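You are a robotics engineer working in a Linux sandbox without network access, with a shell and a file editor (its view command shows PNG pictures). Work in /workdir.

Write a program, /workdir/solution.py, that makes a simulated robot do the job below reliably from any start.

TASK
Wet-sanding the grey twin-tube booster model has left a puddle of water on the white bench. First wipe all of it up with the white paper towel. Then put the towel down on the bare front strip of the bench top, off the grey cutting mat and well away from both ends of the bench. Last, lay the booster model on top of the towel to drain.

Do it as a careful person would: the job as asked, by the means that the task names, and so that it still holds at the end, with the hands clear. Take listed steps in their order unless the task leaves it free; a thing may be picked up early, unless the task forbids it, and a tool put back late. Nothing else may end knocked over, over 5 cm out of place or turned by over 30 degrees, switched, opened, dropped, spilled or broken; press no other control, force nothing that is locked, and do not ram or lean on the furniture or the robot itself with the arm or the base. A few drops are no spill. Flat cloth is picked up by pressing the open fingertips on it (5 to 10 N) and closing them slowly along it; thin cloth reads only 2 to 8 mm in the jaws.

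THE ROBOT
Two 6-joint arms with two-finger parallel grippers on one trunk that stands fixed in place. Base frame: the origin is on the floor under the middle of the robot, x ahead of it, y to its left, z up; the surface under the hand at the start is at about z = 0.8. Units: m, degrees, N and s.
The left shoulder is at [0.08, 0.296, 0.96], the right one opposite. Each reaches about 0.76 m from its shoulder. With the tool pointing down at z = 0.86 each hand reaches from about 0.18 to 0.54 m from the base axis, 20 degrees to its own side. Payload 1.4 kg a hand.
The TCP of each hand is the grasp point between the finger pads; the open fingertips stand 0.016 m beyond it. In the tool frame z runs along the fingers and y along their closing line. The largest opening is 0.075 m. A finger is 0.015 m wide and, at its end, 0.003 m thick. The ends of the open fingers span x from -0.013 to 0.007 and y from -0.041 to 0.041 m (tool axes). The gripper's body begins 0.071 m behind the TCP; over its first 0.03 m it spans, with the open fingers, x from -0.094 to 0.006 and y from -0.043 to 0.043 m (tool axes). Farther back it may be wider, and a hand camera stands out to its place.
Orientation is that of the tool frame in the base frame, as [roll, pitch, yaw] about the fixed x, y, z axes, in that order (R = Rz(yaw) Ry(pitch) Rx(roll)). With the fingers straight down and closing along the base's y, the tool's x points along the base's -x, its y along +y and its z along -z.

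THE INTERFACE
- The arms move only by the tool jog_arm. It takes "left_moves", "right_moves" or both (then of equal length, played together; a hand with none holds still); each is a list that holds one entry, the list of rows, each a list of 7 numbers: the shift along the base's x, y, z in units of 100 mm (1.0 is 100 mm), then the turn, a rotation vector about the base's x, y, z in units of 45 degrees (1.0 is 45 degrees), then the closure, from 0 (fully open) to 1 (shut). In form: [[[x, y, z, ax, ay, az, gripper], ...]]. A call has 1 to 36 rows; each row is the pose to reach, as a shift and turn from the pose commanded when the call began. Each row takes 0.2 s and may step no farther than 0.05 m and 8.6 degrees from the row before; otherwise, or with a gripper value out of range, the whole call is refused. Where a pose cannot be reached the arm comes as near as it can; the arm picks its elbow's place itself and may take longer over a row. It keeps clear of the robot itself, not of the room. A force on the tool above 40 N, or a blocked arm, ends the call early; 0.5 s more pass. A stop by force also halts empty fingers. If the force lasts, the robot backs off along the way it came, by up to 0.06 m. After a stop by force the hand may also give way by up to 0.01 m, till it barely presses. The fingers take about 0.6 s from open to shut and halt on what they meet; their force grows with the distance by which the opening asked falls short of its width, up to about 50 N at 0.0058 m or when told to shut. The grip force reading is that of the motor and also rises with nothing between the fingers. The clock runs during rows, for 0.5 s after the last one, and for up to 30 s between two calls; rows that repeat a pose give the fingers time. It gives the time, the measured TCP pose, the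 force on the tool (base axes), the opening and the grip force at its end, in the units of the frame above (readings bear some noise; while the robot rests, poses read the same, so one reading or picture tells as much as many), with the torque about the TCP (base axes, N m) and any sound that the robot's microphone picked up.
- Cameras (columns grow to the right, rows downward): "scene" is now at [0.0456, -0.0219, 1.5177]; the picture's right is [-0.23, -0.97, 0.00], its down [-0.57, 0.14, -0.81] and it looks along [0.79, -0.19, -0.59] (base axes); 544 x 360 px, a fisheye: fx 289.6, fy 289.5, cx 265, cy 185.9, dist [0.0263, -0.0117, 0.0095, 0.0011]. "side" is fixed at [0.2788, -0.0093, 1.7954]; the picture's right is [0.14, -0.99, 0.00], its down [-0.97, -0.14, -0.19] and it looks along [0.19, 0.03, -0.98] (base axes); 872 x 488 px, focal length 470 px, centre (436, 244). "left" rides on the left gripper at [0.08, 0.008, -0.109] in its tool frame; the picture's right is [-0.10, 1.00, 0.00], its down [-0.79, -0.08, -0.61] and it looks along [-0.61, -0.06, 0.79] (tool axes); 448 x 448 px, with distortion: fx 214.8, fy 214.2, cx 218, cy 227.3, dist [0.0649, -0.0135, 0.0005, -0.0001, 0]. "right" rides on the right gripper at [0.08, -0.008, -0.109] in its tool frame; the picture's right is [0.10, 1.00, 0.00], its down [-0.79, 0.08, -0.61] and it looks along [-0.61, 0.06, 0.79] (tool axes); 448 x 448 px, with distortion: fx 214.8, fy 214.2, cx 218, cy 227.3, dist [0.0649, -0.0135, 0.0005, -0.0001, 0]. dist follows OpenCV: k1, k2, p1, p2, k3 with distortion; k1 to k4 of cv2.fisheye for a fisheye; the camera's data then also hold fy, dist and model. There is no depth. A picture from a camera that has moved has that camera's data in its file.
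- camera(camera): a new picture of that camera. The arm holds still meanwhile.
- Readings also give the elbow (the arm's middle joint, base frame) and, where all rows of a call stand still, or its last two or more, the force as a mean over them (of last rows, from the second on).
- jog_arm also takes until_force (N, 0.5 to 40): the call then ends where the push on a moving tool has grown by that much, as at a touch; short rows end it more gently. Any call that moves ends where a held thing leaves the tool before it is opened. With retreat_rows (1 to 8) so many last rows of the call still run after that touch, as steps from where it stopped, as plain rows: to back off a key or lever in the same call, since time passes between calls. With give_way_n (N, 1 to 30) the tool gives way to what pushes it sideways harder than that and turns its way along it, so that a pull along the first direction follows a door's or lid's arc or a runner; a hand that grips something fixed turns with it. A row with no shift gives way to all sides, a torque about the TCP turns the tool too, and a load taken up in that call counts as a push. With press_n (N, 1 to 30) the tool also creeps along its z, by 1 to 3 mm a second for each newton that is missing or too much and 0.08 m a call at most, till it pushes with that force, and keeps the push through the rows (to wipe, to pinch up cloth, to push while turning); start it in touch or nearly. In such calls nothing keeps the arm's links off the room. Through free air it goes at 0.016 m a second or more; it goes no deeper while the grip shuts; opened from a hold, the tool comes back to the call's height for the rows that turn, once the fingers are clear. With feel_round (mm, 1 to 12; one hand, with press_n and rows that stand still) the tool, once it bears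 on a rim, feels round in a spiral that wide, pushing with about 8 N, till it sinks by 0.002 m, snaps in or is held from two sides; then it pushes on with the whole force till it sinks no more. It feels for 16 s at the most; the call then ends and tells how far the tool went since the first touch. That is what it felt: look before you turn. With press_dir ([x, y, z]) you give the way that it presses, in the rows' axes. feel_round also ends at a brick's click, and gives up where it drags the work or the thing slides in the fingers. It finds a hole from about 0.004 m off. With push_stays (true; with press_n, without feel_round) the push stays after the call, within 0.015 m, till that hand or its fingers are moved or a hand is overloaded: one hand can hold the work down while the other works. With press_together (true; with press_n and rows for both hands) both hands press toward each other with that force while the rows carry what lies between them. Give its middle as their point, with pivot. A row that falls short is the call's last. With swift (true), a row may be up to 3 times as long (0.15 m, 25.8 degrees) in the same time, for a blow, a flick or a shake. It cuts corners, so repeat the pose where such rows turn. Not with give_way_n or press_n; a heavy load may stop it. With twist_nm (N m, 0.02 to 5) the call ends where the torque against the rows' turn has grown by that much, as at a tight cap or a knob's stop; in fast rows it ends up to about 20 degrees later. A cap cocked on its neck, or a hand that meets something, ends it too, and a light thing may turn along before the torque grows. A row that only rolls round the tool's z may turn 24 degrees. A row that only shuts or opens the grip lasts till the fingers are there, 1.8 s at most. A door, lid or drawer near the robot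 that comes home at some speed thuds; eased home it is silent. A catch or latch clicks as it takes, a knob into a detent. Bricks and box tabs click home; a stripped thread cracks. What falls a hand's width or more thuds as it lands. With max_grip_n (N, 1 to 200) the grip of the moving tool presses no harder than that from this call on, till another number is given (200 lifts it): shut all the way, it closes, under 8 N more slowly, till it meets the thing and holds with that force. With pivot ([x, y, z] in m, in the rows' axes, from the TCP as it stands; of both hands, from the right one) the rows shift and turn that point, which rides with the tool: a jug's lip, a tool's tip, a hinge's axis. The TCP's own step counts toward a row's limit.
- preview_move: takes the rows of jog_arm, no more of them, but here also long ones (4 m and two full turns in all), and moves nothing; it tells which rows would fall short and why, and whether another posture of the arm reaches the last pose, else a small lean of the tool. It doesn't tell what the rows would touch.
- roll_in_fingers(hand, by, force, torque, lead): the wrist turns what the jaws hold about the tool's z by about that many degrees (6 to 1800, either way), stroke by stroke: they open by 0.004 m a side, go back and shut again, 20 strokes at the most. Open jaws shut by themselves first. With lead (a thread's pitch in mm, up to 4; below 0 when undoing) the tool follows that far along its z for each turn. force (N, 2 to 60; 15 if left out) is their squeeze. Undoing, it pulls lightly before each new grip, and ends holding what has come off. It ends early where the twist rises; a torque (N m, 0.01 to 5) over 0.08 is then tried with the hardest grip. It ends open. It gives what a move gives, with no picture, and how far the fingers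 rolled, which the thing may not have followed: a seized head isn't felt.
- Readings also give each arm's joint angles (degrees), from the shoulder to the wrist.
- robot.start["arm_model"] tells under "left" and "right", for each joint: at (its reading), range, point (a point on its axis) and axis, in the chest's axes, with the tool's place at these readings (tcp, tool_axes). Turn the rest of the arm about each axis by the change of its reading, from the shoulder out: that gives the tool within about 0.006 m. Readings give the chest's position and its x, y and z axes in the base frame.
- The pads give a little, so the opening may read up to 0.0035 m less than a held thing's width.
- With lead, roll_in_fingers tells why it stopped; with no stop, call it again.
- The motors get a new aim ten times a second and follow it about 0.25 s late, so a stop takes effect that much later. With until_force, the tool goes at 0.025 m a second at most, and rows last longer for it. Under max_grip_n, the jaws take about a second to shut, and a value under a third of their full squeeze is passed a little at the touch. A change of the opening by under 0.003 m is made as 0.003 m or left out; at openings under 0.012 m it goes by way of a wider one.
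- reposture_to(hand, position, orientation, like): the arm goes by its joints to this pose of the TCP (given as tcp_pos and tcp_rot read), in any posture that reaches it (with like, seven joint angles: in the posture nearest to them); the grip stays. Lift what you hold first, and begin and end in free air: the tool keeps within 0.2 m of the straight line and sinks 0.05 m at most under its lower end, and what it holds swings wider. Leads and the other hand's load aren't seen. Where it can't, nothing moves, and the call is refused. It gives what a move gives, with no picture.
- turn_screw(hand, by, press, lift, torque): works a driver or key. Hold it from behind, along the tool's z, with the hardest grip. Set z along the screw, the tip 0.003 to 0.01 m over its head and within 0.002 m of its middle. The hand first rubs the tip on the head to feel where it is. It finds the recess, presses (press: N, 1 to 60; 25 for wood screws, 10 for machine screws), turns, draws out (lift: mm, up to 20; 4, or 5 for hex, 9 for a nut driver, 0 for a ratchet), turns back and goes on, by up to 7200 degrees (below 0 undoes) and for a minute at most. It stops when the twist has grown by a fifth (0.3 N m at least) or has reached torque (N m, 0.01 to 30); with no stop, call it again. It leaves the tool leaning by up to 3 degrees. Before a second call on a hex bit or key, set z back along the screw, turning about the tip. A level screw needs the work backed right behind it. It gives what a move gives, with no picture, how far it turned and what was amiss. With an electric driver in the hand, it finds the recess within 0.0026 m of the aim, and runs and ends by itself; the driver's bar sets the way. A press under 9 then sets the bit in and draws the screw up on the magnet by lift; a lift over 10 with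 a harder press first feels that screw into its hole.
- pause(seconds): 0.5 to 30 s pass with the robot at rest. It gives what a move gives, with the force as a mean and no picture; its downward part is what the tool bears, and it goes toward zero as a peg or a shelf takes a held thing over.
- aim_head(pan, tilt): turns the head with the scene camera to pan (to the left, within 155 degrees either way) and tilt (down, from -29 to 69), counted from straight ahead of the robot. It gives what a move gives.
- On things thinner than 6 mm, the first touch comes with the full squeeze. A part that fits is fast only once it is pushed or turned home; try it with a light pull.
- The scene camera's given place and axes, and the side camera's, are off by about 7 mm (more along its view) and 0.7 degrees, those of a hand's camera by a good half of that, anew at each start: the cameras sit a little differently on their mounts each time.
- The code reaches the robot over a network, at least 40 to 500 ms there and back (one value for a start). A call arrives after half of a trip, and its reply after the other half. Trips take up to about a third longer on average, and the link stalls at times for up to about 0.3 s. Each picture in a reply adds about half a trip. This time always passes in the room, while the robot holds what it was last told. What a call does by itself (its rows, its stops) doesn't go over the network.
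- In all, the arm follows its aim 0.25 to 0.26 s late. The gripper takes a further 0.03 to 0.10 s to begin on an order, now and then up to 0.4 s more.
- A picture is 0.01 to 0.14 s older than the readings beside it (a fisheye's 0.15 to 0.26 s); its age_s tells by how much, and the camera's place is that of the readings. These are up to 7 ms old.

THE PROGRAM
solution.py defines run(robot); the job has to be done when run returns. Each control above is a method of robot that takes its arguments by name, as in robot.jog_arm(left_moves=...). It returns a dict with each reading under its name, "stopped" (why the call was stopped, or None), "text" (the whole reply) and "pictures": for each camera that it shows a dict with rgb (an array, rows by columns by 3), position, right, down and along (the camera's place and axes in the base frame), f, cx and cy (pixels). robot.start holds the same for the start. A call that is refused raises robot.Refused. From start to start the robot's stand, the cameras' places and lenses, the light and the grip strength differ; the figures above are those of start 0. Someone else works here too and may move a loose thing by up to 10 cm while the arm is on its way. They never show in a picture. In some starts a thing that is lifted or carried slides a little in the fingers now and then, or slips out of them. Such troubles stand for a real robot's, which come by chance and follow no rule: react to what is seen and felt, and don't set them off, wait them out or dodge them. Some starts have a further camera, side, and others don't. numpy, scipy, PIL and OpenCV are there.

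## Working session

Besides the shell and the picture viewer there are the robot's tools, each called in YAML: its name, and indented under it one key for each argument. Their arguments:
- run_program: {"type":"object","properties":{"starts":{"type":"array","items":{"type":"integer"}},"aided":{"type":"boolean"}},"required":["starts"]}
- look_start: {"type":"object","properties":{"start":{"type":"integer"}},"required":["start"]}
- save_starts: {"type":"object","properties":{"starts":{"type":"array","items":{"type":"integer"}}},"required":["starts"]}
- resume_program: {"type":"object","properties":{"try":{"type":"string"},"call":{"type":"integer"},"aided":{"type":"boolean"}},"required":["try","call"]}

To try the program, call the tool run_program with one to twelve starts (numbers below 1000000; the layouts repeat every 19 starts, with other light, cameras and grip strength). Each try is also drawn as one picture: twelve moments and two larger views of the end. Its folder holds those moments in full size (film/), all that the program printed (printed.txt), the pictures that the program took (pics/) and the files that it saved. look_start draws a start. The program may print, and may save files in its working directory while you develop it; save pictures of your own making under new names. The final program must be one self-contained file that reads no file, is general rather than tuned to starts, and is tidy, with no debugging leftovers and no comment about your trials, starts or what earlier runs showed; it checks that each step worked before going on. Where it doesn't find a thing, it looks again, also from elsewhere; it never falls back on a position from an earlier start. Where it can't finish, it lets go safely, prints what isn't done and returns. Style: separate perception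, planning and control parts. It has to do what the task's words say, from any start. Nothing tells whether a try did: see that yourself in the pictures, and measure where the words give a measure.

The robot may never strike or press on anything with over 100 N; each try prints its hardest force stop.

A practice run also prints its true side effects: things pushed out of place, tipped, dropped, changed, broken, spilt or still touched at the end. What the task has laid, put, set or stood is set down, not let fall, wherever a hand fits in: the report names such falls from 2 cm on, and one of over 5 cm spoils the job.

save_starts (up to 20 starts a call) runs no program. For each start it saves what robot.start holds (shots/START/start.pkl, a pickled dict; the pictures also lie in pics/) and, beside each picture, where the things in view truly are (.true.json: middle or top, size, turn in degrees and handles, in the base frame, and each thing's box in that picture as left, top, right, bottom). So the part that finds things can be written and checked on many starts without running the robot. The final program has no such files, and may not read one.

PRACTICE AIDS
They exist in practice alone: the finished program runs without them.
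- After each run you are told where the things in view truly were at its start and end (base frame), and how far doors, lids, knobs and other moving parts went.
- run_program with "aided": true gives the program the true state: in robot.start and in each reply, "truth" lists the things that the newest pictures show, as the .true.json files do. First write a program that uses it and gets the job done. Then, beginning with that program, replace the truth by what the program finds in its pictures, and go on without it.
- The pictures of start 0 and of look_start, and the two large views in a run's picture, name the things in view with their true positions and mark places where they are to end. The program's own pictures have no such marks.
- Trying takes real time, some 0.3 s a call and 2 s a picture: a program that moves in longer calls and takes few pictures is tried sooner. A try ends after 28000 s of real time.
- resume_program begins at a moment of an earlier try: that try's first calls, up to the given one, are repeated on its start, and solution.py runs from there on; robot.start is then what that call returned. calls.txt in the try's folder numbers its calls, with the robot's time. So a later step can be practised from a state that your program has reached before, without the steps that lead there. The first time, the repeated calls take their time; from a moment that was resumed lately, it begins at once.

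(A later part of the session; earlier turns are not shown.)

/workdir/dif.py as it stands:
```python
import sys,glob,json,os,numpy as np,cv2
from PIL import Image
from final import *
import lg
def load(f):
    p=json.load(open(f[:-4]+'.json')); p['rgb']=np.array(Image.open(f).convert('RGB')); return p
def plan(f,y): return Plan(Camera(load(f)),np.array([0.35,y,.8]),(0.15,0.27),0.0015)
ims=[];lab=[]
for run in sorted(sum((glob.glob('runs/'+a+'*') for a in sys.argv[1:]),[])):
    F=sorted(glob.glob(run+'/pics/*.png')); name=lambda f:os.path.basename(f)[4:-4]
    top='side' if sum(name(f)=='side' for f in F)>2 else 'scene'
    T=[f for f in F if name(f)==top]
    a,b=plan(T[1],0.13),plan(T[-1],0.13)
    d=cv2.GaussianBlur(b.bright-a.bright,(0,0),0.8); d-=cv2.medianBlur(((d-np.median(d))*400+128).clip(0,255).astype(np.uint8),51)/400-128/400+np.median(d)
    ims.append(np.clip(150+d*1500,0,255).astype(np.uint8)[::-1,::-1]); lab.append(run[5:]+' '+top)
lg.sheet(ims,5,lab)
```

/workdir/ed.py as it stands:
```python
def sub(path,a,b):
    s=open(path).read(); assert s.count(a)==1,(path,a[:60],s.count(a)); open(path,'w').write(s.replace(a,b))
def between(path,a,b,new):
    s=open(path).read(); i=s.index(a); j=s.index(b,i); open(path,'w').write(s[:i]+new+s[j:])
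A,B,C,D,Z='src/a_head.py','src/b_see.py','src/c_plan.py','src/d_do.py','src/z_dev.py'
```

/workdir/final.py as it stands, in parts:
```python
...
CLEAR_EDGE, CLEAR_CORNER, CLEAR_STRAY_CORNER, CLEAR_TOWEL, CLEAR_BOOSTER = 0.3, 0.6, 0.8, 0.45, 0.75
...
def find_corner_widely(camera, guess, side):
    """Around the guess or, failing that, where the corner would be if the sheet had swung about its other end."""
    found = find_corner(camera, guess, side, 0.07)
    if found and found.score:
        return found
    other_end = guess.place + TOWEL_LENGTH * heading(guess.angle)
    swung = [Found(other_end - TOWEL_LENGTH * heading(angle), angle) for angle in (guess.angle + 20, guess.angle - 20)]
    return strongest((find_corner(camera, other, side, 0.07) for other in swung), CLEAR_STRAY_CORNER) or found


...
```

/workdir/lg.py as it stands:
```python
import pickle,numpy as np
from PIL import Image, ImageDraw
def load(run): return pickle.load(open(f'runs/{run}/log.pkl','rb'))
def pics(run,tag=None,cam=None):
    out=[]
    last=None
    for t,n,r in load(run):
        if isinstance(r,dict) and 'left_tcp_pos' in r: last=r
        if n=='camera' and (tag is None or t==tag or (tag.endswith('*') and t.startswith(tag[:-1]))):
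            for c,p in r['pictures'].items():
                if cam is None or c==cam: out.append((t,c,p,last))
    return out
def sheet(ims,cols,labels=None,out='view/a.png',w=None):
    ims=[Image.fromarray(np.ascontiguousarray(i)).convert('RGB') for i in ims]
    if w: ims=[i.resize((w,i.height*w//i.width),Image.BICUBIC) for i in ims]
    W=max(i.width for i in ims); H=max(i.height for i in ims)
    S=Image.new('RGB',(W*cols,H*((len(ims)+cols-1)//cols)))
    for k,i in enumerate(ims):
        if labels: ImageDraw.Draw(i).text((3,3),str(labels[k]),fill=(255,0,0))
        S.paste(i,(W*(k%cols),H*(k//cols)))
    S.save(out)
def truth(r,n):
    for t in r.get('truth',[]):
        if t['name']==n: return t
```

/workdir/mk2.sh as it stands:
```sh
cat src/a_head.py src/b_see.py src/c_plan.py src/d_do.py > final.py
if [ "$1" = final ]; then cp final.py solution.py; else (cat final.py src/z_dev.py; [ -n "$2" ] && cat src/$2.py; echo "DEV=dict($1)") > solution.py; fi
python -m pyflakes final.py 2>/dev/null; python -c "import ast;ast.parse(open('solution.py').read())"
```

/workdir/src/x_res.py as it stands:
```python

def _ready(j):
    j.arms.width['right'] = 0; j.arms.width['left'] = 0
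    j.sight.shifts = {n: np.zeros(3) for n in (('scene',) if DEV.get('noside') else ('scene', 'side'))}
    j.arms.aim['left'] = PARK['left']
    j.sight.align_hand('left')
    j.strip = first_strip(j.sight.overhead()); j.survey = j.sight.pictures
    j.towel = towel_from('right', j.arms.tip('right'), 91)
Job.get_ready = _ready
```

```bash
cd /workdir && python3 - <<'E'
from ed import *
sub(B,'''    if found and found.score:
        return found
    other_end''','''    if found and found.score >= CLEAR_STRAY_CORNER:
        return found
    other_end''')
sub(B,'"""Around the guess or, failing that, where the corner would be if the sheet had swung about its other end."""','"""Around the guess and, unless it is very clear there, where a swing about the sheet\'s other end would put it."""')
E
sh mk2.sh final && awk 'length>120' solution.py; python3 tsw2.py | tail -1; (cat final.py src/z_dev.py src/x_res.py; echo "DEV=dict(noside=1)") > solution.py; python3 -c "import ast;ast.parse(open('solution.py').read())"
```

```text
318 ok 123 none 182 bad 13
```

resume_program:
  try: "053_start317"
  call: 22

```text
start 317: the program ran to its end; ended at 176 s after 64 calls; force stops 0; side effects: none; picture: runs/055_start317/film.png
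truly, at the start (base frame, m): paper towel middle [0.61, -0.16, 0.802], its own corners [[0.475, -0.246, 0.803], [0.754, -0.229, 0.803], [0.745, -0.074, 0.802], [0.466, -0.091, 0.803]], 100% lying open; bench front top [0.345, -0.05, 0.8], turned -90.0 degrees; twin booster model middle [0.603, 0.046, 0.818], turned -126.0 degrees; display base middle [0.58, -0.325, 0.81], turned -90.0 degrees; wide brush middle [0.593, -0.417, 0.804], turned 1.0 degrees; curled sandpaper middle [0.66, 0.023, 0.804], its own corners [[0.66, 0.052, 0.802], [0.634, 0.012, 0.802], [0.661, -0.006, 0.802], [0.687, 0.035, 0.802]], 100% lying open
truly, at the end (base frame, m): paper towel middle [0.313, 0.01, 0.801], its own corners [[0.329, -0.116, 0.8], [0.381, 0.13, 0.8], [0.275, 0.127, 0.807], [0.258, -0.105, 0.803]], 47% lying open; bench front top [0.345, -0.05, 0.8], turned -90.0 degrees; twin booster model middle [0.323, 0.012, 0.817], turned -92.0 degrees; stirring stick middle [0.515, 0.47, 0.801], turned -87.0 degrees; unpainted model wing middle [0.55, 0.375, 0.802], turned -95.0 degrees; paint shaker plug middle [0.35, 0.803, 0.88], turned 0.0 degrees; coarse sanding stick middle [0.575, 0.52, 0.804], turned -93.0 degrees; paint shaker cord middle [0.466, 0.704, 0.807]; wide brush middle [0.593, -0.417, 0.804], turned 1.0 degrees; round brush middle [0.601, -0.444, 0.804], turned 4.0 degrees; booth fan switch middle [0.604, -0.536, 0.831], turned to -13.0 degrees (shut -13.0, open 13.0); display base middle [0.58, -0.325, 0.81], turned -90.0 degrees; fine brush middle [0.61, -0.477, 0.804], turned 7.0 degrees; vice jaw middle [0.282, -0.84, 0.85], slid to 0.0 (shut 0.0, open 0.08); vice screw bar middle [0.195, -0.84, 0.846], turned to 0.0 degrees (shut 0.0, open 200.0);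 black clamp handle middle [0.625, 0.305, 0.807], turned to -0.0 degrees (shut 0.0, open 40.0)
truly, parts that move: booth fan switch turns from -13 (shut) to 13 (open) degrees: -13 at the start, -13 to -13 on the way, -13 at the end; booth light switch turns from -13 (shut) to 13 (open) degrees: -13 at the start, -13 to -13 on the way, -13 at the end; vice jaw slides from 0 (shut) to 80 (open) mm: 0 at the start, 0 to 0 on the way, 0 at the end; vice screw bar turns from 0 (shut) to 200 (open) degrees: 0 at the start, 0 to 0 on the way, 0 at the end; black clamp handle turns from 0 (shut) to 40 (open) degrees: -0 at the start, -0 to -0 on the way, -0 at the end; shaker switch turns from -13 (shut) to 13 (open) degrees: -13 at the start, -13 to -13 on the way, -13 at the end
Done.
{'pinch': 1, 'pinch_up': 1, 'level_fingers': 1} cuts 0 real 652
```

```bash
cd /workdir && grep -E "find_corner|pinch |find_drops" runs/055_start317/notes.txt | cut -c1-150; sh mk2.sh final && md5sum solution.py && grep -c -E "DEV|pickle|open\(" solution.py
```

```text
6 38.0 take_second_corner find_corner scene (0.356,-0.056) a-89 s0 []
6 38.0 take_second_corner find_corner scene (0.260,-0.074) a-69 s0 []
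6 38.0 take_second_corner find_corner scene (0.452,-0.071) a-109 s0 []
9 42.0 pinch find_corner hand None
9 42.0 pinch find_corner hand (0.273,-0.146) a-70 s0.968 []
9 42.0 pinch find_corner hand None
12 45.0 pinch find_corner hand (0.267,-0.149) a-67 s0.978 []
17 55.9 pinch find_corner scene (0.276,-0.145) a-68 s0 []
17 55.9 pinch -> left (0.267,-0.149) a-67 s0.978 []
35 118.2 wipe find_drops hand 0.0
acfd24a88df26daafe92c8996b6026ec  solution.py
0
```

run_program:
  starts: [324,325,326,327,328,329,330,331,332,333,334,335]

```text
start 324: the program ran to its end; ended at 166 s after 88 calls; force stops 0; side effects: none; picture: runs/056_start324/film.png
truly, at the start (base frame, m): paper towel middle [0.61, -0.16, 0.802], its own corners [[0.475, -0.246, 0.803], [0.754, -0.229, 0.803], [0.745, -0.074, 0.802], [0.466, -0.091, 0.803]], 100% lying open; bench front top [0.345, -0.05, 0.8], turned -90.0 degrees; twin booster model middle [0.603, 0.047, 0.818], turned -126.0 degrees; display base middle [0.58, -0.325, 0.81], turned -90.0 degrees; unpainted model wing middle [0.55, 0.375, 0.802], turned -95.0 degrees; black clamp handle middle [0.625, 0.305, 0.807], turned to -0.0 degrees (shut 0.0, open 40.0); curled sandpaper middle [0.66, 0.023, 0.804], its own corners [[0.66, 0.052, 0.802], [0.634, 0.012, 0.802], [0.661, -0.005, 0.802], [0.687, 0.035, 0.802]], 100% lying open; spring clamp middle [0.637, 0.317, 0.807], turned -52.0 degrees; wide brush middle [0.593, -0.416, 0.804], turned 1.0 degrees; flat sandpaper middle [0.656, 0.301, 0.8], its own corners [[0.629, 0.316, 0.8], [0.651, 0.271, 0.8], [0.682, 0.287, 0.8], [0.66, 0.331, 0.8]], 100% lying open; stirring stick middle [0.515, 0.47, 0.801], turned -87.0 degrees
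truly, at the end (base frame, m): paper towel middle [0.298, 0.013, 0.802], its own corners [[0.308, -0.11, 0.823], [0.363, 0.134, 0.8], [0.25, 0.122, 0.8], [0.255, -0.093, 0.809]], 45% lying open; bench front top [0.345, -0.05, 0.8], turned -90.0 degrees; twin booster model middle [0.302, 0.035, 0.817], turned -100.0 degrees; stirring stick middle [0.515, 0.47, 0.801], turned -87.0 degrees; unpainted model wing middle [0.55, 0.375, 0.802], turned -95.0 degrees; paint shaker plug middle [0.35, 0.803, 0.88], turned 0.0 degrees; coarse sanding stick middle [0.575, 0.52, 0.804], turned -93.0 degrees; paint shaker cord middle [0.466, 0.704, 0.807]; booth fan switch middle [0.604, -0.536, 0.831], turned to -13.0 degrees (shut -13.0, open 13.0); wide brush middle [0.593, -0.416, 0.804], turned 1.0 degrees; round brush middle [0.601, -0.444, 0.804], turned 4.0 degrees; display base middle [0.58, -0.325, 0.81], turned -90.0 degrees; fine brush middle [0.61, -0.477, 0.804], turned 7.0 degrees; shaker switch middle [0.598, 0.566, 0.832], turned to -13.0 degrees (shut -13.0, open 13.0); vice jaw middle [0.282, -0.84, 0.85], slid to 0.0 (shut 0.0, open 0.08); vice screw bar middle [0.195, -0.84, 0.846], turned to 0.0 degrees (shut 0.0, open 200.0)
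truly, parts that move: black clamp handle turns from 0 (shut) to 40 (open) degrees: -0 at the start, -0 to -0 on the way, -0 at the end; booth fan switch turns from -13 (shut) to 13 (open) degrees: -13 at the start, -13 to -13 on the way, -13 at the end; shaker switch turns from -13 (shut) to 13 (open) degrees: -13 at the start, -13 to -13 on the way, -13 at the end; booth light switch turns from -13 (shut) to 13 (open) degrees: -13 at the start, -13 to -13 on the way, -13 at the end; vice jaw slides from 0 (shut) to 80 (open) mm: 0 at the start, 0 to 0 on the way, 0 at the end; vice screw bar turns from 0 (shut) to 200 (open) degrees: 0 at the start, 0 to 0 on the way, 0 at the end
Done.

start 325: the program ran to its end; ended at 195 s after 89 calls; force stops 0; side effects: none; picture: runs/056_start325/film.png
truly, at the start (base frame, m): paper towel middle [0.61, -0.11, 0.802], its own corners [[0.475, -0.196, 0.803], [0.754, -0.179, 0.803], [0.745, -0.024, 0.802], [0.466, -0.041, 0.803]], 100% lying open; bench front top [0.345, 0.0, 0.8], turned -90.0 degrees; twin booster model middle [0.603, 0.097, 0.818], turned -126.0 degrees; unpainted model wing middle [0.55, 0.425, 0.802], turned -95.0 degrees; display base middle [0.58, -0.275, 0.81], turned -90.0 degrees; black clamp handle middle [0.625, 0.355, 0.807], turned to -0.0 degrees (shut 0.0, open 40.0); curled sandpaper middle [0.66, 0.073, 0.804], its own corners [[0.66, 0.102, 0.802], [0.634, 0.062, 0.802], [0.661, 0.045, 0.802], [0.687, 0.085, 0.802]], 100% lying open; spring clamp middle [0.637, 0.367, 0.807], turned -52.0 degrees; cutting mat middle [0.672, 0.051, 0.801], turned -90.0 degrees; flat sandpaper middle [0.656, 0.351, 0.8], its own corners [[0.629, 0.366, 0.8], [0.651, 0.321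, 0.8], [0.682, 0.337, 0.8], [0.66, 0.381, 0.8]], 100% lying open
truly, at the end (base frame, m): paper towel middle [0.308, 0.075, 0.801], its own corners [[0.364, -0.043, 0.8], [0.371, 0.204, 0.8], [0.259, 0.194, 0.8], [0.265, -0.043, 0.8]], 52% lying open; bench front top [0.345, 0.0, 0.8], turned -90.0 degrees; twin booster model middle [0.305, 0.108, 0.817], turned -89.0 degrees; stirring stick middle [0.515, 0.52, 0.801], turned -87.0 degrees; unpainted model wing middle [0.55, 0.425, 0.802], turned -95.0 degrees; vice jaw middle [0.282, -0.79, 0.85], slid to 0.0 (shut 0.0, open 0.08); vice screw bar middle [0.195, -0.79, 0.846], turned to 0.0 degrees (shut 0.0, open 200.0); booth fan switch middle [0.604, -0.486, 0.831], turned to -13.0 degrees (shut -13.0, open 13.0); coarse sanding stick middle [0.575, 0.57, 0.804], turned -93.0 degrees; fine brush middle [0.61, -0.427, 0.804], turned 7.0 degrees; round brush middle [0.601, -0.394, 0.804], turned 4.0 degrees; wide brush middle [0.593, -0.366, 0.804], turned 1.0 degrees; paint shaker cord middle [0.466, 0.754, 0.807]; paint shaker plug middle [0.35, 0.853, 0.88], turned 0.0 degrees; display base middle [0.58, -0.275, 0.81], turned -90.0 degrees; shaker switch middle [0.598, 0.616, 0.832], turned to -13.0 degrees (shut -13.0, open 13.0)
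truly, parts that move: black clamp handle turns from 0 (shut) to 40 (open) degrees: -0 at the start, -0 to -0 on the way, -0 at the end; vice jaw slides from 0 (shut) to 80 (open) mm: 0 at the start, 0 to 0 on the way, 0 at the end; vice screw bar turns from 0 (shut) to 200 (open) degrees: 0 at the start, 0 to 0 on the way, 0 at the end; booth fan switch turns from -13 (shut) to 13 (open) degrees: -13 at the start, -13 to -13 on the way, -13 at the end; booth light switch turns from -13 (shut) to 13 (open) degrees: -13 at the start, -13 to -13 on the way, -13 at the end; shaker switch turns from -13 (shut) to 13 (open) degrees: -13 at the start, -13 to -13 on the way, -13 at the end
Done.

start 326: the program ran to its end; ended at 172 s after 90 calls; force stops 0; side effects: none; picture: runs/056_start326/film.png
truly, at the start (base frame, m): paper towel middle [0.61, -0.06, 0.802], its own corners [[0.475, -0.146, 0.803], [0.754, -0.129, 0.803], [0.745, 0.026, 0.802], [0.466, 0.009, 0.803]], 100% lying open; bench front top [0.345, 0.05, 0.8], turned -90.0 degrees; twin booster model middle [0.603, 0.147, 0.818], turned -126.0 degrees; unpainted model wing middle [0.55, 0.475, 0.802], turned -95.0 degrees; black clamp handle middle [0.625, 0.405, 0.807], turned to -0.0 degrees (shut 0.0, open 40.0); curled sandpaper middle [0.66, 0.123, 0.804], its own corners [[0.66, 0.152, 0.802], [0.634, 0.112, 0.802], [0.661, 0.095, 0.802], [0.687, 0.135, 0.802]], 100% lying open; display base middle [0.58, -0.225, 0.81], turned -90.0 degrees; spring clamp middle [0.637, 0.417, 0.807], turned -52.0 degrees; flat sandpaper middle [0.656, 0.401, 0.8], its own corners [[0.629, 0.416, 0.8], [0.651, 0.371, 0.8], [0.682, 0.387, 0.8], [0.66, 0.431, 0.8]], 100% lying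 open; cutting mat middle [0.672, 0.101, 0.801], turned -90.0 degrees; stirring stick middle [0.515, 0.57, 0.801], turned -87.0 degrees
truly, at the end (base frame, m): paper towel middle [0.309, 0.108, 0.801], its own corners [[0.341, -0.035, 0.8], [0.375, 0.238, 0.802], [0.271, 0.236, 0.8], [0.261, 0.001, 0.816]], 56% lying open; bench front top [0.345, 0.05, 0.8], turned -90.0 degrees; twin booster model middle [0.316, 0.128, 0.817], turned -93.0 degrees; vice jaw middle [0.282, -0.74, 0.85], slid to 0.0 (shut 0.0, open 0.08); vice screw bar middle [0.195, -0.74, 0.846], turned to 0.0 degrees (shut 0.0, open 200.0); stirring stick middle [0.515, 0.57, 0.801], turned -87.0 degrees; unpainted model wing middle [0.55, 0.475, 0.802], turned -95.0 degrees; booth light switch middle [0.604, -0.464, 0.831], turned to -13.0 degrees (shut -13.0, open 13.0); booth fan switch middle [0.604, -0.436, 0.831], turned to -13.0 degrees (shut -13.0, open 13.0); fine brush middle [0.61, -0.377, 0.804], turned 7.0 degrees; coarse sanding stick middle [0.575, 0.62, 0.804], turned -93.0 degrees; round brush middle [0.601, -0.344, 0.804], turned 4.0 degrees; black clamp handle middle [0.625, 0.405, 0.807], turned to -0.0 degrees (shut 0.0, open 40.0); wide brush middle [0.593, -0.316, 0.804], turned 1.0 degrees; spring clamp middle [0.637, 0.417, 0.807], turned -52.0 degrees
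truly, parts that move: black clamp handle turns from 0 (shut) to 40 (open) degrees: -0 at the start, -0 to -0 on the way, -0 at the end; vice jaw slides from 0 (shut) to 80 (open) mm: 0 at the start, 0 to 0 on the way, 0 at the end; vice screw bar turns from 0 (shut) to 200 (open) degrees: 0 at the start, 0 to 0 on the way, 0 at the end; booth light switch turns from -13 (shut) to 13 (open) degrees: -13 at the start, -13 to -13 on the way, -13 at the end; booth fan switch turns from -13 (shut) to 13 (open) degrees: -13 at the start, -13 to -13 on the way, -13 at the end; shaker switch turns from -13 (shut) to 13 (open) degrees: -13 at the start, -13 to -13 on the way, -13 at the end
Done.

start 327: the program ran to its end; ended at 164 s after 85 calls; force stops 0; side effects: none; picture: runs/056_start327/film.png
truly, at the start (base frame, m): paper towel middle [0.61, -0.16, 0.802], its own corners [[0.475, -0.246, 0.803], [0.754, -0.229, 0.803], [0.745, -0.074, 0.802], [0.466, -0.091, 0.803]], 100% lying open; bench front top [0.345, -0.05, 0.8], turned -90.0 degrees; twin booster model middle [0.603, 0.046, 0.818], turned -126.0 degrees; display base middle [0.58, -0.325, 0.81], turned -90.0 degrees; unpainted model wing middle [0.55, 0.375, 0.802], turned -95.0 degrees; curled sandpaper middle [0.66, 0.023, 0.804], its own corners [[0.66, 0.052, 0.802], [0.634, 0.012, 0.802], [0.661, -0.006, 0.802], [0.687, 0.035, 0.802]], 100% lying open; black clamp handle middle [0.625, 0.305, 0.807], turned to -0.0 degrees (shut 0.0, open 40.0); cutting mat middle [0.672, 0.001, 0.801], turned -90.0 degrees; spring clamp middle [0.637, 0.317, 0.807], turned -52.0 degrees; flat sandpaper middle [0.656, 0.301, 0.8], its own corners [[0.629, 0.316, 0.8], [0.651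, 0.271, 0.8], [0.682, 0.286, 0.8], [0.66, 0.331, 0.8]], 100% lying open
truly, at the end (base frame, m): paper towel middle [0.3, 0.018, 0.801], its own corners [[0.35, -0.097, 0.8], [0.311, 0.135, 0.8], [0.252, 0.142, 0.8], [0.255, -0.101, 0.81]], 42% lying open; bench front top [0.345, -0.05, 0.8], turned -90.0 degrees; twin booster model middle [0.304, 0.01, 0.817], turned -87.0 degrees; stirring stick middle [0.515, 0.47, 0.801], turned -87.0 degrees; unpainted model wing middle [0.55, 0.375, 0.802], turned -95.0 degrees; paint shaker plug middle [0.35, 0.803, 0.88], turned 0.0 degrees; coarse sanding stick middle [0.575, 0.52, 0.804], turned -93.0 degrees; paint shaker cord middle [0.466, 0.704, 0.807]; wide brush middle [0.593, -0.417, 0.804], turned 1.0 degrees; booth fan switch middle [0.604, -0.536, 0.831], turned to -13.0 degrees (shut -13.0, open 13.0); round brush middle [0.601, -0.444, 0.804], turned 4.0 degrees; display base middle [0.58, -0.325, 0.81], turned -90.0 degrees; fine brush middle [0.61, -0.477, 0.804], turned 7.0 degrees; vice screw bar middle [0.195, -0.84, 0.846], turned to 0.0 degrees (shut 0.0, open 200.0); black clamp handle middle [0.625, 0.305, 0.807], turned to -0.0 degrees (shut 0.0, open 40.0)
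truly, parts that move: black clamp handle turns from 0 (shut) to 40 (open) degrees: -0 at the start, -0 to -0 on the way, -0 at the end; booth fan switch turns from -13 (shut) to 13 (open) degrees: -13 at the start, -13 to -13 on the way, -13 at the end; booth light switch turns from -13 (shut) to 13 (open) degrees: -13 at the start, -13 to -13 on the way, -13 at the end; vice screw bar turns from 0 (shut) to 200 (open) degrees: 0 at the start, 0 to 0 on the way, 0 at the end; vice jaw slides from 0 (shut) to 80 (open) mm: 0 at the start, 0 to 0 on the way, 0 at the end
Done.

start 328: the program ran to its end; ended at 199 s after 90 calls; force stops 0; side effects: none; picture: runs/056_start328/film.png
truly, at the start (base frame, m): paper towel middle [0.61, -0.11, 0.802], its own corners [[0.475, -0.196, 0.803], [0.754, -0.179, 0.803], [0.745, -0.024, 0.802], [0.466, -0.041, 0.803]], 100% lying open; bench front top [0.345, 0.0, 0.8], turned -90.0 degrees; twin booster model middle [0.603, 0.097, 0.818], turned -126.0 degrees; display base middle [0.58, -0.275, 0.81], turned -90.0 degrees; unpainted model wing middle [0.55, 0.425, 0.802], turned -95.0 degrees; wide brush middle [0.593, -0.366, 0.804], turned 1.0 degrees; curled sandpaper middle [0.66, 0.073, 0.804], its own corners [[0.66, 0.102, 0.802], [0.634, 0.062, 0.802], [0.661, 0.045, 0.802], [0.687, 0.085, 0.802]], 100% lying open; cutting mat middle [0.672, 0.051, 0.801], turned -90.0 degrees; black clamp handle middle [0.625, 0.355, 0.807], turned to -0.0 degrees (shut 0.0, open 40.0); round brush middle [0.601, -0.394, 0.804], turned 4.0 degrees
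truly, at the end (base frame, m): paper towel middle [0.304, 0.064, 0.801], its own corners [[0.36, -0.067, 0.805], [0.366, 0.188, 0.801], [0.255, 0.178, 0.8], [0.259, -0.042, 0.81]], 53% lying open; bench front top [0.345, 0.0, 0.8], turned -90.0 degrees; twin booster model middle [0.305, 0.086, 0.817], turned -90.0 degrees; stirring stick middle [0.515, 0.52, 0.801], turned -87.0 degrees; unpainted model wing middle [0.55, 0.425, 0.802], turned -95.0 degrees; vice jaw middle [0.282, -0.79, 0.85], slid to 0.0 (shut 0.0, open 0.08); vice screw bar middle [0.195, -0.79, 0.846], turned to 0.0 degrees (shut 0.0, open 200.0); booth fan switch middle [0.604, -0.486, 0.831], turned to -13.0 degrees (shut -13.0, open 13.0); booth light switch middle [0.604, -0.514, 0.831], turned to -13.0 degrees (shut -13.0, open 13.0); coarse sanding stick middle [0.575, 0.57, 0.804], turned -93.0 degrees; round brush middle [0.601, -0.394, 0.804], turned 4.0 degrees; fine brush middle [0.61, -0.427, 0.804], turned 7.0 degrees; wide brush middle [0.593, -0.366, 0.804], turned 1.0 degrees; shaker switch middle [0.598, 0.616, 0.832], turned to -13.0 degrees (shut -13.0, open 13.0); display base middle [0.58, -0.275, 0.81], turned -90.0 degrees; paint shaker cord middle [0.466, 0.754, 0.807]
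truly, parts that move: black clamp handle turns from 0 (shut) to 40 (open) degrees: -0 at the start, -0 to -0 on the way, -0 at the end; vice jaw slides from 0 (shut) to 80 (open) mm: 0 at the start, 0 to 0 on the way, 0 at the end; vice screw bar turns from 0 (shut) to 200 (open) degrees: 0 at the start, 0 to 0 on the way, 0 at the end; booth fan switch turns from -13 (shut) to 13 (open) degrees: -13 at the start, -13 to -13 on the way, -13 at the end; booth light switch turns from -13 (shut) to 13 (open) degrees: -13 at the start, -13 to -13 on the way, -13 at the end; shaker switch turns from -13 (shut) to 13 (open) degrees: -13 at the start, -13 to -13 on the way, -13 at the end
Done.

start 329: the program ran to its end; ended at 175 s after 85 calls; force stops 0; side effects: none; picture: runs/056_start329/film.png
truly, at the start (base frame, m): paper towel middle [0.61, -0.06, 0.802], its own corners [[0.475, -0.146, 0.803], [0.754, -0.129, 0.803], [0.745, 0.026, 0.802], [0.466, 0.009, 0.803]], 100% lying open; bench front top [0.345, 0.05, 0.8], turned -90.0 degrees; twin booster model middle [0.603, 0.146, 0.818], turned -126.0 degrees; display base middle [0.58, -0.225, 0.81], turned -90.0 degrees; curled sandpaper middle [0.66, 0.123, 0.804], its own corners [[0.66, 0.152, 0.802], [0.634, 0.112, 0.802], [0.661, 0.094, 0.802], [0.687, 0.135, 0.802]], 100% lying open; cutting mat middle [0.672, 0.101, 0.801], turned -90.0 degrees; wide brush middle [0.593, -0.317, 0.804], turned 1.0 degrees; unpainted model wing middle [0.55, 0.475, 0.802], turned -95.0 degrees
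truly, at the end (base frame, m): paper towel middle [0.315, 0.128, 0.801], its own corners [[0.368, 0.006, 0.8], [0.335, 0.253, 0.8], [0.278, 0.257, 0.809], [0.281, 0.007, 0.811]], 42% lying open; bench front top [0.345, 0.05, 0.8], turned -90.0 degrees; twin booster model middle [0.317, 0.14, 0.817], turned -82.0 degrees; vice jaw middle [0.282, -0.74, 0.85], slid to 0.0 (shut 0.0, open 0.08); vice screw bar middle [0.195, -0.74, 0.846], turned to 0.0 degrees (shut 0.0, open 200.0); stirring stick middle [0.515, 0.57, 0.801], turned -87.0 degrees; unpainted model wing middle [0.55, 0.475, 0.802], turned -95.0 degrees; booth fan switch middle [0.604, -0.436, 0.831], turned to -13.0 degrees (shut -13.0, open 13.0); fine brush middle [0.61, -0.377, 0.804], turned 7.0 degrees; coarse sanding stick middle [0.575, 0.62, 0.804], turned -93.0 degrees; round brush middle [0.601, -0.344, 0.804], turned 4.0 degrees; wide brush middle [0.593, -0.317, 0.804], turned 1.0 degrees; black clamp handle middle [0.625, 0.405, 0.807], turned to -0.0 degrees (shut 0.0, open 40.0); spring clamp middle [0.637, 0.417, 0.807], turned -52.0 degrees
truly, parts that move: vice jaw slides from 0 (shut) to 80 (open) mm: 0 at the start, 0 to 0 on the way, 0 at the end; vice screw bar turns from 0 (shut) to 200 (open) degrees: 0 at the start, 0 to 0 on the way, 0 at the end; booth fan switch turns from -13 (shut) to 13 (open) degrees: -13 at the start, -13 to -13 on the way, -13 at the end; booth light switch turns from -13 (shut) to 13 (open) degrees: -13 at the start, -13 to -13 on the way, -13 at the end; black clamp handle turns from 0 (shut) to 40 (open) degrees: -0 at the start, -0 to -0 on the way, -0 at the end; shaker switch turns from -13 (shut) to 13 (open) degrees: -13 at the start, -13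 to -13 on the way, -13 at the end
Done.

start 330: the program ran to its end; ended at 175 s after 90 calls; force stops 0; side effects: none; picture: runs/056_start330/film.png
truly, at the start (base frame, m): paper towel middle [0.61, -0.16, 0.802], its own corners [[0.475, -0.246, 0.803], [0.754, -0.229, 0.803], [0.745, -0.074, 0.802], [0.466, -0.091, 0.803]], 100% lying open; bench front top [0.345, -0.05, 0.8], turned -90.0 degrees; twin booster model middle [0.603, 0.046, 0.818], turned -126.0 degrees; unpainted model wing middle [0.55, 0.375, 0.802], turned -95.0 degrees; display base middle [0.58, -0.325, 0.81], turned -90.0 degrees; black clamp handle middle [0.625, 0.305, 0.807], turned to -0.0 degrees (shut 0.0, open 40.0); spring clamp middle [0.637, 0.317, 0.807], turned -52.0 degrees; curled sandpaper middle [0.66, 0.023, 0.804], its own corners [[0.66, 0.052, 0.802], [0.634, 0.012, 0.802], [0.661, -0.006, 0.802], [0.687, 0.035, 0.802]], 100% lying open; flat sandpaper middle [0.656, 0.301, 0.8], its own corners [[0.629, 0.316, 0.8], [0.651, 0.271, 0.8], [0.682, 0.286, 0.8], [0.66, 0.331, 0.8]], 100% lying open; stirring stick middle [0.515, 0.47, 0.801], turned -87.0 degrees; cutting mat middle [0.672, 0.001, 0.801], turned -90.0 degrees
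truly, at the end (base frame, m): paper towel middle [0.311, 0.012, 0.801], its own corners [[0.339, -0.114, 0.8], [0.369, 0.138, 0.8], [0.259, 0.131, 0.8], [0.259, -0.093, 0.801]], 48% lying open; bench front top [0.345, -0.05, 0.8], turned -90.0 degrees; twin booster model middle [0.316, 0.033, 0.817], turned -92.0 degrees; stirring stick middle [0.515, 0.47, 0.801], turned -87.0 degrees; unpainted model wing middle [0.55, 0.375, 0.802], turned -95.0 degrees; paint shaker plug middle [0.35, 0.803, 0.88], turned 0.0 degrees; coarse sanding stick middle [0.575, 0.52, 0.804], turned -93.0 degrees; paint shaker cord middle [0.466, 0.704, 0.807]; wide brush middle [0.593, -0.417, 0.804], turned 1.0 degrees; booth fan switch middle [0.604, -0.536, 0.831], turned to -13.0 degrees (shut -13.0, open 13.0); round brush middle [0.601, -0.444, 0.804], turned 4.0 degrees; display base middle [0.58, -0.325, 0.81], turned -90.0 degrees; fine brush middle [0.61, -0.477, 0.804], turned 7.0 degrees; shaker switch middle [0.598, 0.566, 0.832], turned to -13.0 degrees (shut -13.0, open 13.0); booth light switch middle [0.604, -0.564, 0.831], turned to -13.0 degrees (shut -13.0, open 13.0); vice jaw middle [0.282, -0.84, 0.85], slid to 0.0 (shut 0.0, open 0.08)
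truly, parts that move: black clamp handle turns from 0 (shut) to 40 (open) degrees: -0 at the start, -0 to -0 on the way, -0 at the end; shaker switch turns from -13 (shut) to 13 (open) degrees: -13 at the start, -13 to -13 on the way, -13 at the end; booth fan switch turns from -13 (shut) to 13 (open) degrees: -13 at the start, -13 to -13 on the way, -13 at the end; booth light switch turns from -13 (shut) to 13 (open) degrees: -13 at the start, -13 to -13 on the way, -13 at the end; vice jaw slides from 0 (shut) to 80 (open) mm: 0 at the start, 0 to 0 on the way, 0 at the end; vice screw bar turns from 0 (shut) to 200 (open) degrees: 0 at the start, 0 to 0 on the way, 0 at the end
Done.

start 331: the program ran to its end; ended at 187 s after 86 calls; force stops 0; side effects: none; picture: runs/056_start331/film.png
truly, at the start (base frame, m): paper towel middle [0.61, -0.11, 0.802], its own corners [[0.475, -0.196, 0.803], [0.754, -0.179, 0.803], [0.745, -0.024, 0.802], [0.466, -0.041, 0.803]], 100% lying open; bench front top [0.345, 0.0, 0.8], turned -90.0 degrees; twin booster model middle [0.603, 0.096, 0.818], turned -126.0 degrees; display base middle [0.58, -0.275, 0.81], turned -90.0 degrees; curled sandpaper middle [0.66, 0.073, 0.804], its own corners [[0.66, 0.102, 0.802], [0.634, 0.062, 0.802], [0.661, 0.044, 0.802], [0.687, 0.085, 0.802]], 100% lying open; wide brush middle [0.593, -0.367, 0.804], turned 1.0 degrees; cutting mat middle [0.672, 0.051, 0.801], turned -90.0 degrees; unpainted model wing middle [0.55, 0.425, 0.802], turned -95.0 degrees; black clamp handle middle [0.625, 0.355, 0.807], turned to -0.0 degrees (shut 0.0, open 40.0); round brush middle [0.601, -0.394, 0.804], turned 4.0 degrees; spring clamp middle [0.637, 0.367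, 0.807], turned -52.0 degrees
truly, at the end (base frame, m): paper towel middle [0.321, 0.082, 0.801], its own corners [[0.366, -0.049, 0.8], [0.349, 0.209, 0.822], [0.276, 0.213, 0.8], [0.275, -0.046, 0.803]], 55% lying open; bench front top [0.345, 0.0, 0.8], turned -90.0 degrees; twin booster model middle [0.323, 0.098, 0.817], turned -84.0 degrees; stirring stick middle [0.515, 0.52, 0.801], turned -87.0 degrees; unpainted model wing middle [0.55, 0.425, 0.802], turned -95.0 degrees; vice jaw middle [0.282, -0.79, 0.85], slid to 0.0 (shut 0.0, open 0.08); booth fan switch middle [0.604, -0.486, 0.831], turned to -13.0 degrees (shut -13.0, open 13.0); coarse sanding stick middle [0.575, 0.57, 0.804], turned -93.0 degrees; round brush middle [0.601, -0.394, 0.804], turned 4.0 degrees; fine brush middle [0.61, -0.427, 0.804], turned 7.0 degrees; wide brush middle [0.593, -0.367, 0.804], turned 1.0 degrees; paint shaker cord middle [0.466, 0.754, 0.807]; display base middle [0.58, -0.275, 0.81], turned -90.0 degrees; black clamp handle middle [0.625, 0.355, 0.807], turned to -0.0 degrees (shut 0.0, open 40.0); spring clamp middle [0.637, 0.367, 0.807], turned -52.0 degrees
truly, parts that move: black clamp handle turns from 0 (shut) to 40 (open) degrees: -0 at the start, -0 to -0 on the way, -0 at the end; vice jaw slides from 0 (shut) to 80 (open) mm: 0 at the start, 0 to 0 on the way, 0 at the end; vice screw bar turns from 0 (shut) to 200 (open) degrees: 0 at the start, 0 to 0 on the way, 0 at the end; booth fan switch turns from -13 (shut) to 13 (open) degrees: -13 at the start, -13 to -13 on the way, -13 at the end; booth light switch turns from -13 (shut) to 13 (open) degrees: -13 at the start, -13 to -13 on the way, -13 at the end; shaker switch turns from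 -13 (shut) to 13 (open) degrees: -13 at the start, -13 to -13 on the way, -13 at the end
Done.

start 332: the program ran to its end; ended at 167 s after 90 calls; force stops 0; side effects: none; picture: runs/056_start332/film.png
truly, at the start (base frame, m): paper towel middle [0.61, -0.06, 0.802], its own corners [[0.475, -0.146, 0.803], [0.754, -0.129, 0.803], [0.745, 0.026, 0.802], [0.466, 0.009, 0.803]], 100% lying open; bench front top [0.345, 0.05, 0.8], turned -90.0 degrees; twin booster model middle [0.603, 0.146, 0.818], turned -126.0 degrees; unpainted model wing middle [0.55, 0.475, 0.802], turned -95.0 degrees; black clamp handle middle [0.625, 0.405, 0.807], turned to -0.0 degrees (shut 0.0, open 40.0); display base middle [0.58, -0.225, 0.81], turned -90.0 degrees; curled sandpaper middle [0.66, 0.123, 0.804], its own corners [[0.66, 0.152, 0.802], [0.634, 0.112, 0.802], [0.661, 0.094, 0.802], [0.687, 0.135, 0.802]], 100% lying open; spring clamp middle [0.637, 0.417, 0.807], turned -52.0 degrees; cutting mat middle [0.672, 0.101, 0.801], turned -90.0 degrees; flat sandpaper middle [0.656, 0.401, 0.8], its own corners [[0.629, 0.416, 0.8], [0.651, 0.371, 0.8], [0.682, 0.386, 0.8], [0.66, 0.431, 0.8]], 100% lying open; stirring stick middle [0.515, 0.57, 0.801], turned -87.0 degrees
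truly, at the end (base frame, m): paper towel middle [0.302, 0.121, 0.802], its own corners [[0.353, -0.01, 0.8], [0.366, 0.243, 0.806], [0.257, 0.253, 0.8], [0.251, 0.009, 0.803]], 52% lying open; bench front top [0.345, 0.05, 0.8], turned -90.0 degrees; twin booster model middle [0.317, 0.13, 0.817], turned -92.0 degrees; vice jaw middle [0.282, -0.74, 0.85], slid to 0.0 (shut 0.0, open 0.08); vice screw bar middle [0.195, -0.74, 0.846], turned to 0.0 degrees (shut 0.0, open 200.0); stirring stick middle [0.515, 0.57, 0.801], turned -87.0 degrees; unpainted model wing middle [0.55, 0.475, 0.802], turned -95.0 degrees; booth fan switch middle [0.604, -0.436, 0.831], turned to -13.0 degrees (shut -13.0, open 13.0); booth light switch middle [0.604, -0.464, 0.831], turned to -13.0 degrees (shut -13.0, open 13.0); fine brush middle [0.61, -0.377, 0.804], turned 7.0 degrees; round brush middle [0.601, -0.344, 0.804], turned 4.0 degrees; wide brush middle [0.593, -0.317, 0.804], turned 1.0 degrees; coarse sanding stick middle [0.575, 0.62, 0.804], turned -93.0 degrees; black clamp handle middle [0.625, 0.405, 0.807], turned to -0.0 degrees (shut 0.0, open 40.0); spring clamp middle [0.637, 0.417, 0.807], turned -52.0 degrees; display base middle [0.58, -0.225, 0.81], turned -90.0 degrees
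truly, parts that move: black clamp handle turns from 0 (shut) to 40 (open) degrees: -0 at the start, -0 to -0 on the way, -0 at the end; vice jaw slides from 0 (shut) to 80 (open) mm: 0 at the start, 0 to 0 on the way, 0 at the end; vice screw bar turns from 0 (shut) to 200 (open) degrees: 0 at the start, 0 to 0 on the way, 0 at the end; booth fan switch turns from -13 (shut) to 13 (open) degrees: -13 at the start, -13 to -13 on the way, -13 at the end; booth light switch turns from -13 (shut) to 13 (open) degrees: -13 at the start, -13 to -13 on the way, -13 at the end; shaker switch turns from -13 (shut) to 13 (open) degrees: -13 at the start, -13 to -13 on the way, -13 at the end
Done.

start 333: the program ran to its end; ended at 220 s after 112 calls; force stops 0; side effects: none; picture: runs/056_start333/film.png
truly, at the start (base frame, m): paper towel middle [0.61, -0.16, 0.802], its own corners [[0.475, -0.246, 0.803], [0.754, -0.229, 0.803], [0.745, -0.074, 0.802], [0.466, -0.091, 0.803]], 100% lying open; bench front top [0.345, -0.05, 0.8], turned -90.0 degrees; twin booster model middle [0.603, 0.047, 0.818], turned -126.0 degrees; unpainted model wing middle [0.55, 0.375, 0.802], turned -95.0 degrees; black clamp handle middle [0.625, 0.305, 0.807], turned to -0.0 degrees (shut 0.0, open 40.0); spring clamp middle [0.637, 0.317, 0.807], turned -52.0 degrees; curled sandpaper middle [0.66, 0.023, 0.804], its own corners [[0.66, 0.052, 0.802], [0.634, 0.012, 0.802], [0.661, -0.005, 0.802], [0.687, 0.035, 0.802]], 100% lying open; stirring stick middle [0.515, 0.47, 0.801], turned -87.0 degrees; flat sandpaper middle [0.656, 0.301, 0.8], its own corners [[0.629, 0.316, 0.8], [0.651, 0.271, 0.8], [0.682, 0.287, 0.8], [0.66, 0.331, 0.8]], 100%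 lying open; cutting mat middle [0.672, 0.001, 0.801], turned -90.0 degrees
truly, at the end (base frame, m): paper towel middle [0.309, 0.007, 0.801], its own corners [[0.374, -0.117, 0.8], [0.361, 0.134, 0.817], [0.267, 0.131, 0.8], [0.275, -0.114, 0.8]], 50% lying open; bench front top [0.345, -0.05, 0.8], turned -90.0 degrees; twin booster model middle [0.309, 0.018, 0.817], turned -91.0 degrees; stirring stick middle [0.515, 0.47, 0.801], turned -87.0 degrees; unpainted model wing middle [0.55, 0.375, 0.802], turned -95.0 degrees; paint shaker plug middle [0.35, 0.803, 0.88], turned 0.0 degrees; paint shaker cord middle [0.466, 0.704, 0.807]; coarse sanding stick middle [0.575, 0.52, 0.804], turned -93.0 degrees; wide brush middle [0.593, -0.416, 0.804], turned 1.0 degrees; display base middle [0.58, -0.325, 0.81], turned -90.0 degrees; round brush middle [0.601, -0.444, 0.804], turned 4.0 degrees; booth fan switch middle [0.604, -0.536, 0.831], turned to -13.0 degrees (shut -13.0, open 13.0); shaker switch middle [0.598, 0.566, 0.832], turned to -13.0 degrees (shut -13.0, open 13.0); fine brush middle [0.61, -0.477, 0.804], turned 7.0 degrees; booth light switch middle [0.604, -0.564, 0.831], turned to -13.0 degrees (shut -13.0, open 13.0); vice jaw middle [0.282, -0.84, 0.85], slid to 0.0 (shut 0.0, open 0.08)
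truly, parts that move: black clamp handle turns from 0 (shut) to 40 (open) degrees: -0 at the start, -0 to -0 on the way, -0 at the end; booth fan switch turns from -13 (shut) to 13 (open) degrees: -13 at the start, -13 to -13 on the way, -13 at the end; shaker switch turns from -13 (shut) to 13 (open) degrees: -13 at the start, -13 to -13 on the way, -13 at the end; booth light switch turns from -13 (shut) to 13 (open) degrees: -13 at the start, -13 to -13 on the way, -13 at the end; vice jaw slides from 0 (shut) to 80 (open) mm: 0 at the start, 0 to 0 on the way, 0 at the end; vice screw bar turns from 0 (shut) to 200 (open) degrees: 0 at the start, 0 to 0 on the way, 0 at the end
Done.

start 334: the program ran to its end; ended at 193 s after 84 calls; force stops 0; side effects: none; picture: runs/056_start334/film.png
truly, at the start (base frame, m): paper towel middle [0.61, -0.11, 0.802], its own corners [[0.475, -0.196, 0.803], [0.754, -0.179, 0.803], [0.745, -0.024, 0.802], [0.466, -0.041, 0.803]], 100% lying open; bench front top [0.345, 0.0, 0.8], turned -90.0 degrees; twin booster model middle [0.603, 0.096, 0.818], turned -126.0 degrees; display base middle [0.58, -0.275, 0.81], turned -90.0 degrees; wide brush middle [0.593, -0.367, 0.804], turned 1.0 degrees; curled sandpaper middle [0.66, 0.073, 0.804], its own corners [[0.66, 0.102, 0.802], [0.634, 0.062, 0.802], [0.661, 0.044, 0.802], [0.687, 0.085, 0.802]], 100% lying open; cutting mat middle [0.672, 0.051, 0.801], turned -90.0 degrees; round brush middle [0.601, -0.394, 0.804], turned 4.0 degrees
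truly, at the end (base frame, m): paper towel middle [0.3, 0.064, 0.801], its own corners [[0.362, -0.056, 0.8], [0.355, 0.198, 0.801], [0.248, 0.177, 0.8], [0.255, -0.052, 0.803]], 50% lying open; bench front top [0.345, 0.0, 0.8], turned -90.0 degrees; twin booster model middle [0.313, 0.065, 0.817], turned -88.0 degrees; stirring stick middle [0.515, 0.52, 0.801], turned -87.0 degrees; unpainted model wing middle [0.55, 0.425, 0.802], turned -95.0 degrees; vice jaw middle [0.282, -0.79, 0.85], slid to 0.0 (shut 0.0, open 0.08); vice screw bar middle [0.195, -0.79, 0.846], turned to 0.0 degrees (shut 0.0, open 200.0); booth fan switch middle [0.604, -0.486, 0.831], turned to -13.0 degrees (shut -13.0, open 13.0); coarse sanding stick middle [0.575, 0.57, 0.804], turned -93.0 degrees; round brush middle [0.601, -0.394, 0.804], turned 4.0 degrees; fine brush middle [0.61, -0.427, 0.804], turned 7.0 degrees; wide brush middle [0.593, -0.367, 0.804], turned 1.0 degrees; display base middle [0.58, -0.275, 0.81], turned -90.0 degrees; paint shaker cord middle [0.466, 0.754, 0.807]; shaker switch middle [0.598, 0.616, 0.832], turned to -13.0 degrees (shut -13.0, open 13.0); paint shaker plug middle [0.35, 0.853, 0.88], turned 0.0 degrees
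truly, parts that move: vice jaw slides from 0 (shut) to 80 (open) mm: 0 at the start, 0 to 0 on the way, 0 at the end; vice screw bar turns from 0 (shut) to 200 (open) degrees: 0 at the start, 0 to 0 on the way, 0 at the end; booth fan switch turns from -13 (shut) to 13 (open) degrees: -13 at the start, -13 to -13 on the way, -13 at the end; booth light switch turns from -13 (shut) to 13 (open) degrees: -13 at the start, -13 to -13 on the way, -13 at the end; shaker switch turns from -13 (shut) to 13 (open) degrees: -13 at the start, -13 to -13 on the way, -13 at the end; black clamp handle turns from 0 (shut) to 40 (open) degrees: -0 at the start, -0 to -0 on the way, -0 at the end
Done.

start 335: the program ran to its end; ended at 172 s after 85 calls; force stops 0; side effects: none; picture: runs/056_start335/film.png
truly, at the start (base frame, m): paper towel middle [0.61, -0.06, 0.802], its own corners [[0.475, -0.146, 0.803], [0.754, -0.129, 0.803], [0.745, 0.026, 0.802], [0.466, 0.009, 0.803]], 100% lying open; bench front top [0.345, 0.05, 0.8], turned -90.0 degrees; twin booster model middle [0.603, 0.147, 0.818], turned -126.0 degrees; display base middle [0.58, -0.225, 0.81], turned -90.0 degrees; unpainted model wing middle [0.55, 0.475, 0.802], turned -95.0 degrees; wide brush middle [0.593, -0.316, 0.804], turned 1.0 degrees; black clamp handle middle [0.625, 0.405, 0.807], turned to -0.0 degrees (shut 0.0, open 40.0); round brush middle [0.601, -0.344, 0.804], turned 4.0 degrees; spring clamp middle [0.637, 0.417, 0.807], turned -52.0 degrees; curled sandpaper middle [0.66, 0.123, 0.804], its own corners [[0.66, 0.152, 0.802], [0.634, 0.112, 0.802], [0.661, 0.095, 0.802], [0.687, 0.135, 0.802]], 100% lying open; flat sandpaper middle [0.656,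 0.401, 0.8], its own corners [[0.629, 0.416, 0.8], [0.651, 0.371, 0.8], [0.682, 0.387, 0.8], [0.66, 0.431, 0.8]], 100% lying open; stirring stick middle [0.515, 0.57, 0.801], turned -87.0 degrees; fine brush middle [0.61, -0.377, 0.804], turned 7.0 degrees; cutting mat middle [0.672, 0.101, 0.801], turned -90.0 degrees
truly, at the end (base frame, m): paper towel middle [0.316, 0.117, 0.801], its own corners [[0.344, -0.017, 0.8], [0.389, 0.224, 0.807], [0.274, 0.262, 0.8], [0.264, 0.002, 0.808]], 52% lying open; bench front top [0.345, 0.05, 0.8], turned -90.0 degrees; twin booster model middle [0.315, 0.121, 0.817], turned -91.0 degrees; vice jaw middle [0.282, -0.74, 0.85], slid to 0.0 (shut 0.0, open 0.08); vice screw bar middle [0.195, -0.74, 0.846], turned to 0.0 degrees (shut 0.0, open 200.0); stirring stick middle [0.515, 0.57, 0.801], turned -87.0 degrees; unpainted model wing middle [0.55, 0.475, 0.802], turned -95.0 degrees; booth fan switch middle [0.604, -0.436, 0.831], turned to -13.0 degrees (shut -13.0, open 13.0); fine brush middle [0.61, -0.377, 0.804], turned 7.0 degrees; round brush middle [0.601, -0.344, 0.804], turned 4.0 degrees; coarse sanding stick middle [0.575, 0.62, 0.804], turned -93.0 degrees; wide brush middle [0.593, -0.316, 0.804], turned 1.0 degrees; black clamp handle middle [0.625, 0.405, 0.807], turned to -0.0 degrees (shut 0.0, open 40.0); shaker switch middle [0.598, 0.666, 0.832], turned to -13.0 degrees (shut -13.0, open 13.0); spring clamp middle [0.637, 0.417, 0.807], turned -52.0 degrees
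truly, parts that move: black clamp handle turns from 0 (shut) to 40 (open) degrees: -0 at the start, -0 to -0 on the way, -0 at the end; vice jaw slides from 0 (shut) to 80 (open) mm: 0 at the start, 0 to 0 on the way, 0 at the end; vice screw bar turns from 0 (shut) to 200 (open) degrees: 0 at the start, 0 to 0 on the way, 0 at the end; booth fan switch turns from -13 (shut) to 13 (open) degrees: -13 at the start, -13 to -13 on the way, -13 at the end; booth light switch turns from -13 (shut) to 13 (open) degrees: -13 at the start, -13 to -13 on the way, -13 at the end; shaker switch turns from -13 (shut) to 13 (open) degrees: -13 at the start, -13 to -13 on the way, -13 at the end
Done.
```

```bash
cd /workdir && md5sum solution.py runs/056_start324/solution.py && python3 dif.py 056; for d in runs/056_start*; do echo -n "$(basename $d): "; ls $d/pics/*.png | xargs -n1 basename | sed -E 's/^[0-9]+_//; s/\.png//; s/left/L/; s/right/R/; s/scene/c/; s/side/s/' | tr -d '\n'; echo; done; echo; sed -n '62,92p' runs/056_start333/calls.txt | tr '\n' ';'
```

```text
acfd24a88df26daafe92c8996b6026ec  solution.py
acfd24a88df26daafe92c8996b6026ec  runs/056_start324/solution.py
056_start324: LRcsLRcscsRRcsLLLcsLcsLLLcs
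056_start325: LRcsLRcscsRRcsLLLcscsLLLcs
056_start326: LRcsLRcscsRRcsLLLcscsLLLcs
056_start327: LRcsLRcscsRRcsLLLcscsLLLcs
056_start328: LRcsLRcscsRRcsLLLcscsLLLLcs
056_start329: LRcsLRcscsRRcsLLLcscsLLLcs
056_start330: LRcsLRcscsRRcsLLLcscsLLLLcs
056_start331: LRcsLRcscsRRcsLLLcscsLLLcs
056_start332: LRcsLRcscsRRcsLLLcscsLLLcs
056_start333: LRcsLRcscsRRcsLLLcscsLLLcsLLLLcs
056_start334: LRcsLRcscsRRcsLLLcscsLLLcs
056_start335: LRcsLRcscsRRcsLLLcscsLLLcs

62 144.7 s camera;63 145.1 s camera;64 145.7 s camera;65 146.1 s camera;66 147.4 s preview_move;67 147.7 s preview_move;68 152.3 s jog_arm;69 152.7 s camera;70 153.1 s preview_move;71 155.0 s jog_arm;72 155.3 s camera;73 155.7 s preview_move;74 158.9 s jog_arm;75 159.2 s camera;76 160.6 s jog_arm;77 163.8 s jog_arm;78 167.5 s jog_arm;79 167.7 s preview_move;80 168.4 s jog_arm;81 170.6 s jog_arm;82 172.5 s jog_arm;83 176.9 s jog_arm;84 177.2 s camera;85 177.6 s camera;86 179.0 s preview_move;87 179.3 s preview_move;88 183.7 s jog_arm;89 183.9 s camera;90 184.4 s preview_move;91 186.2 s jog_arm;92 186.5 s camera;
```

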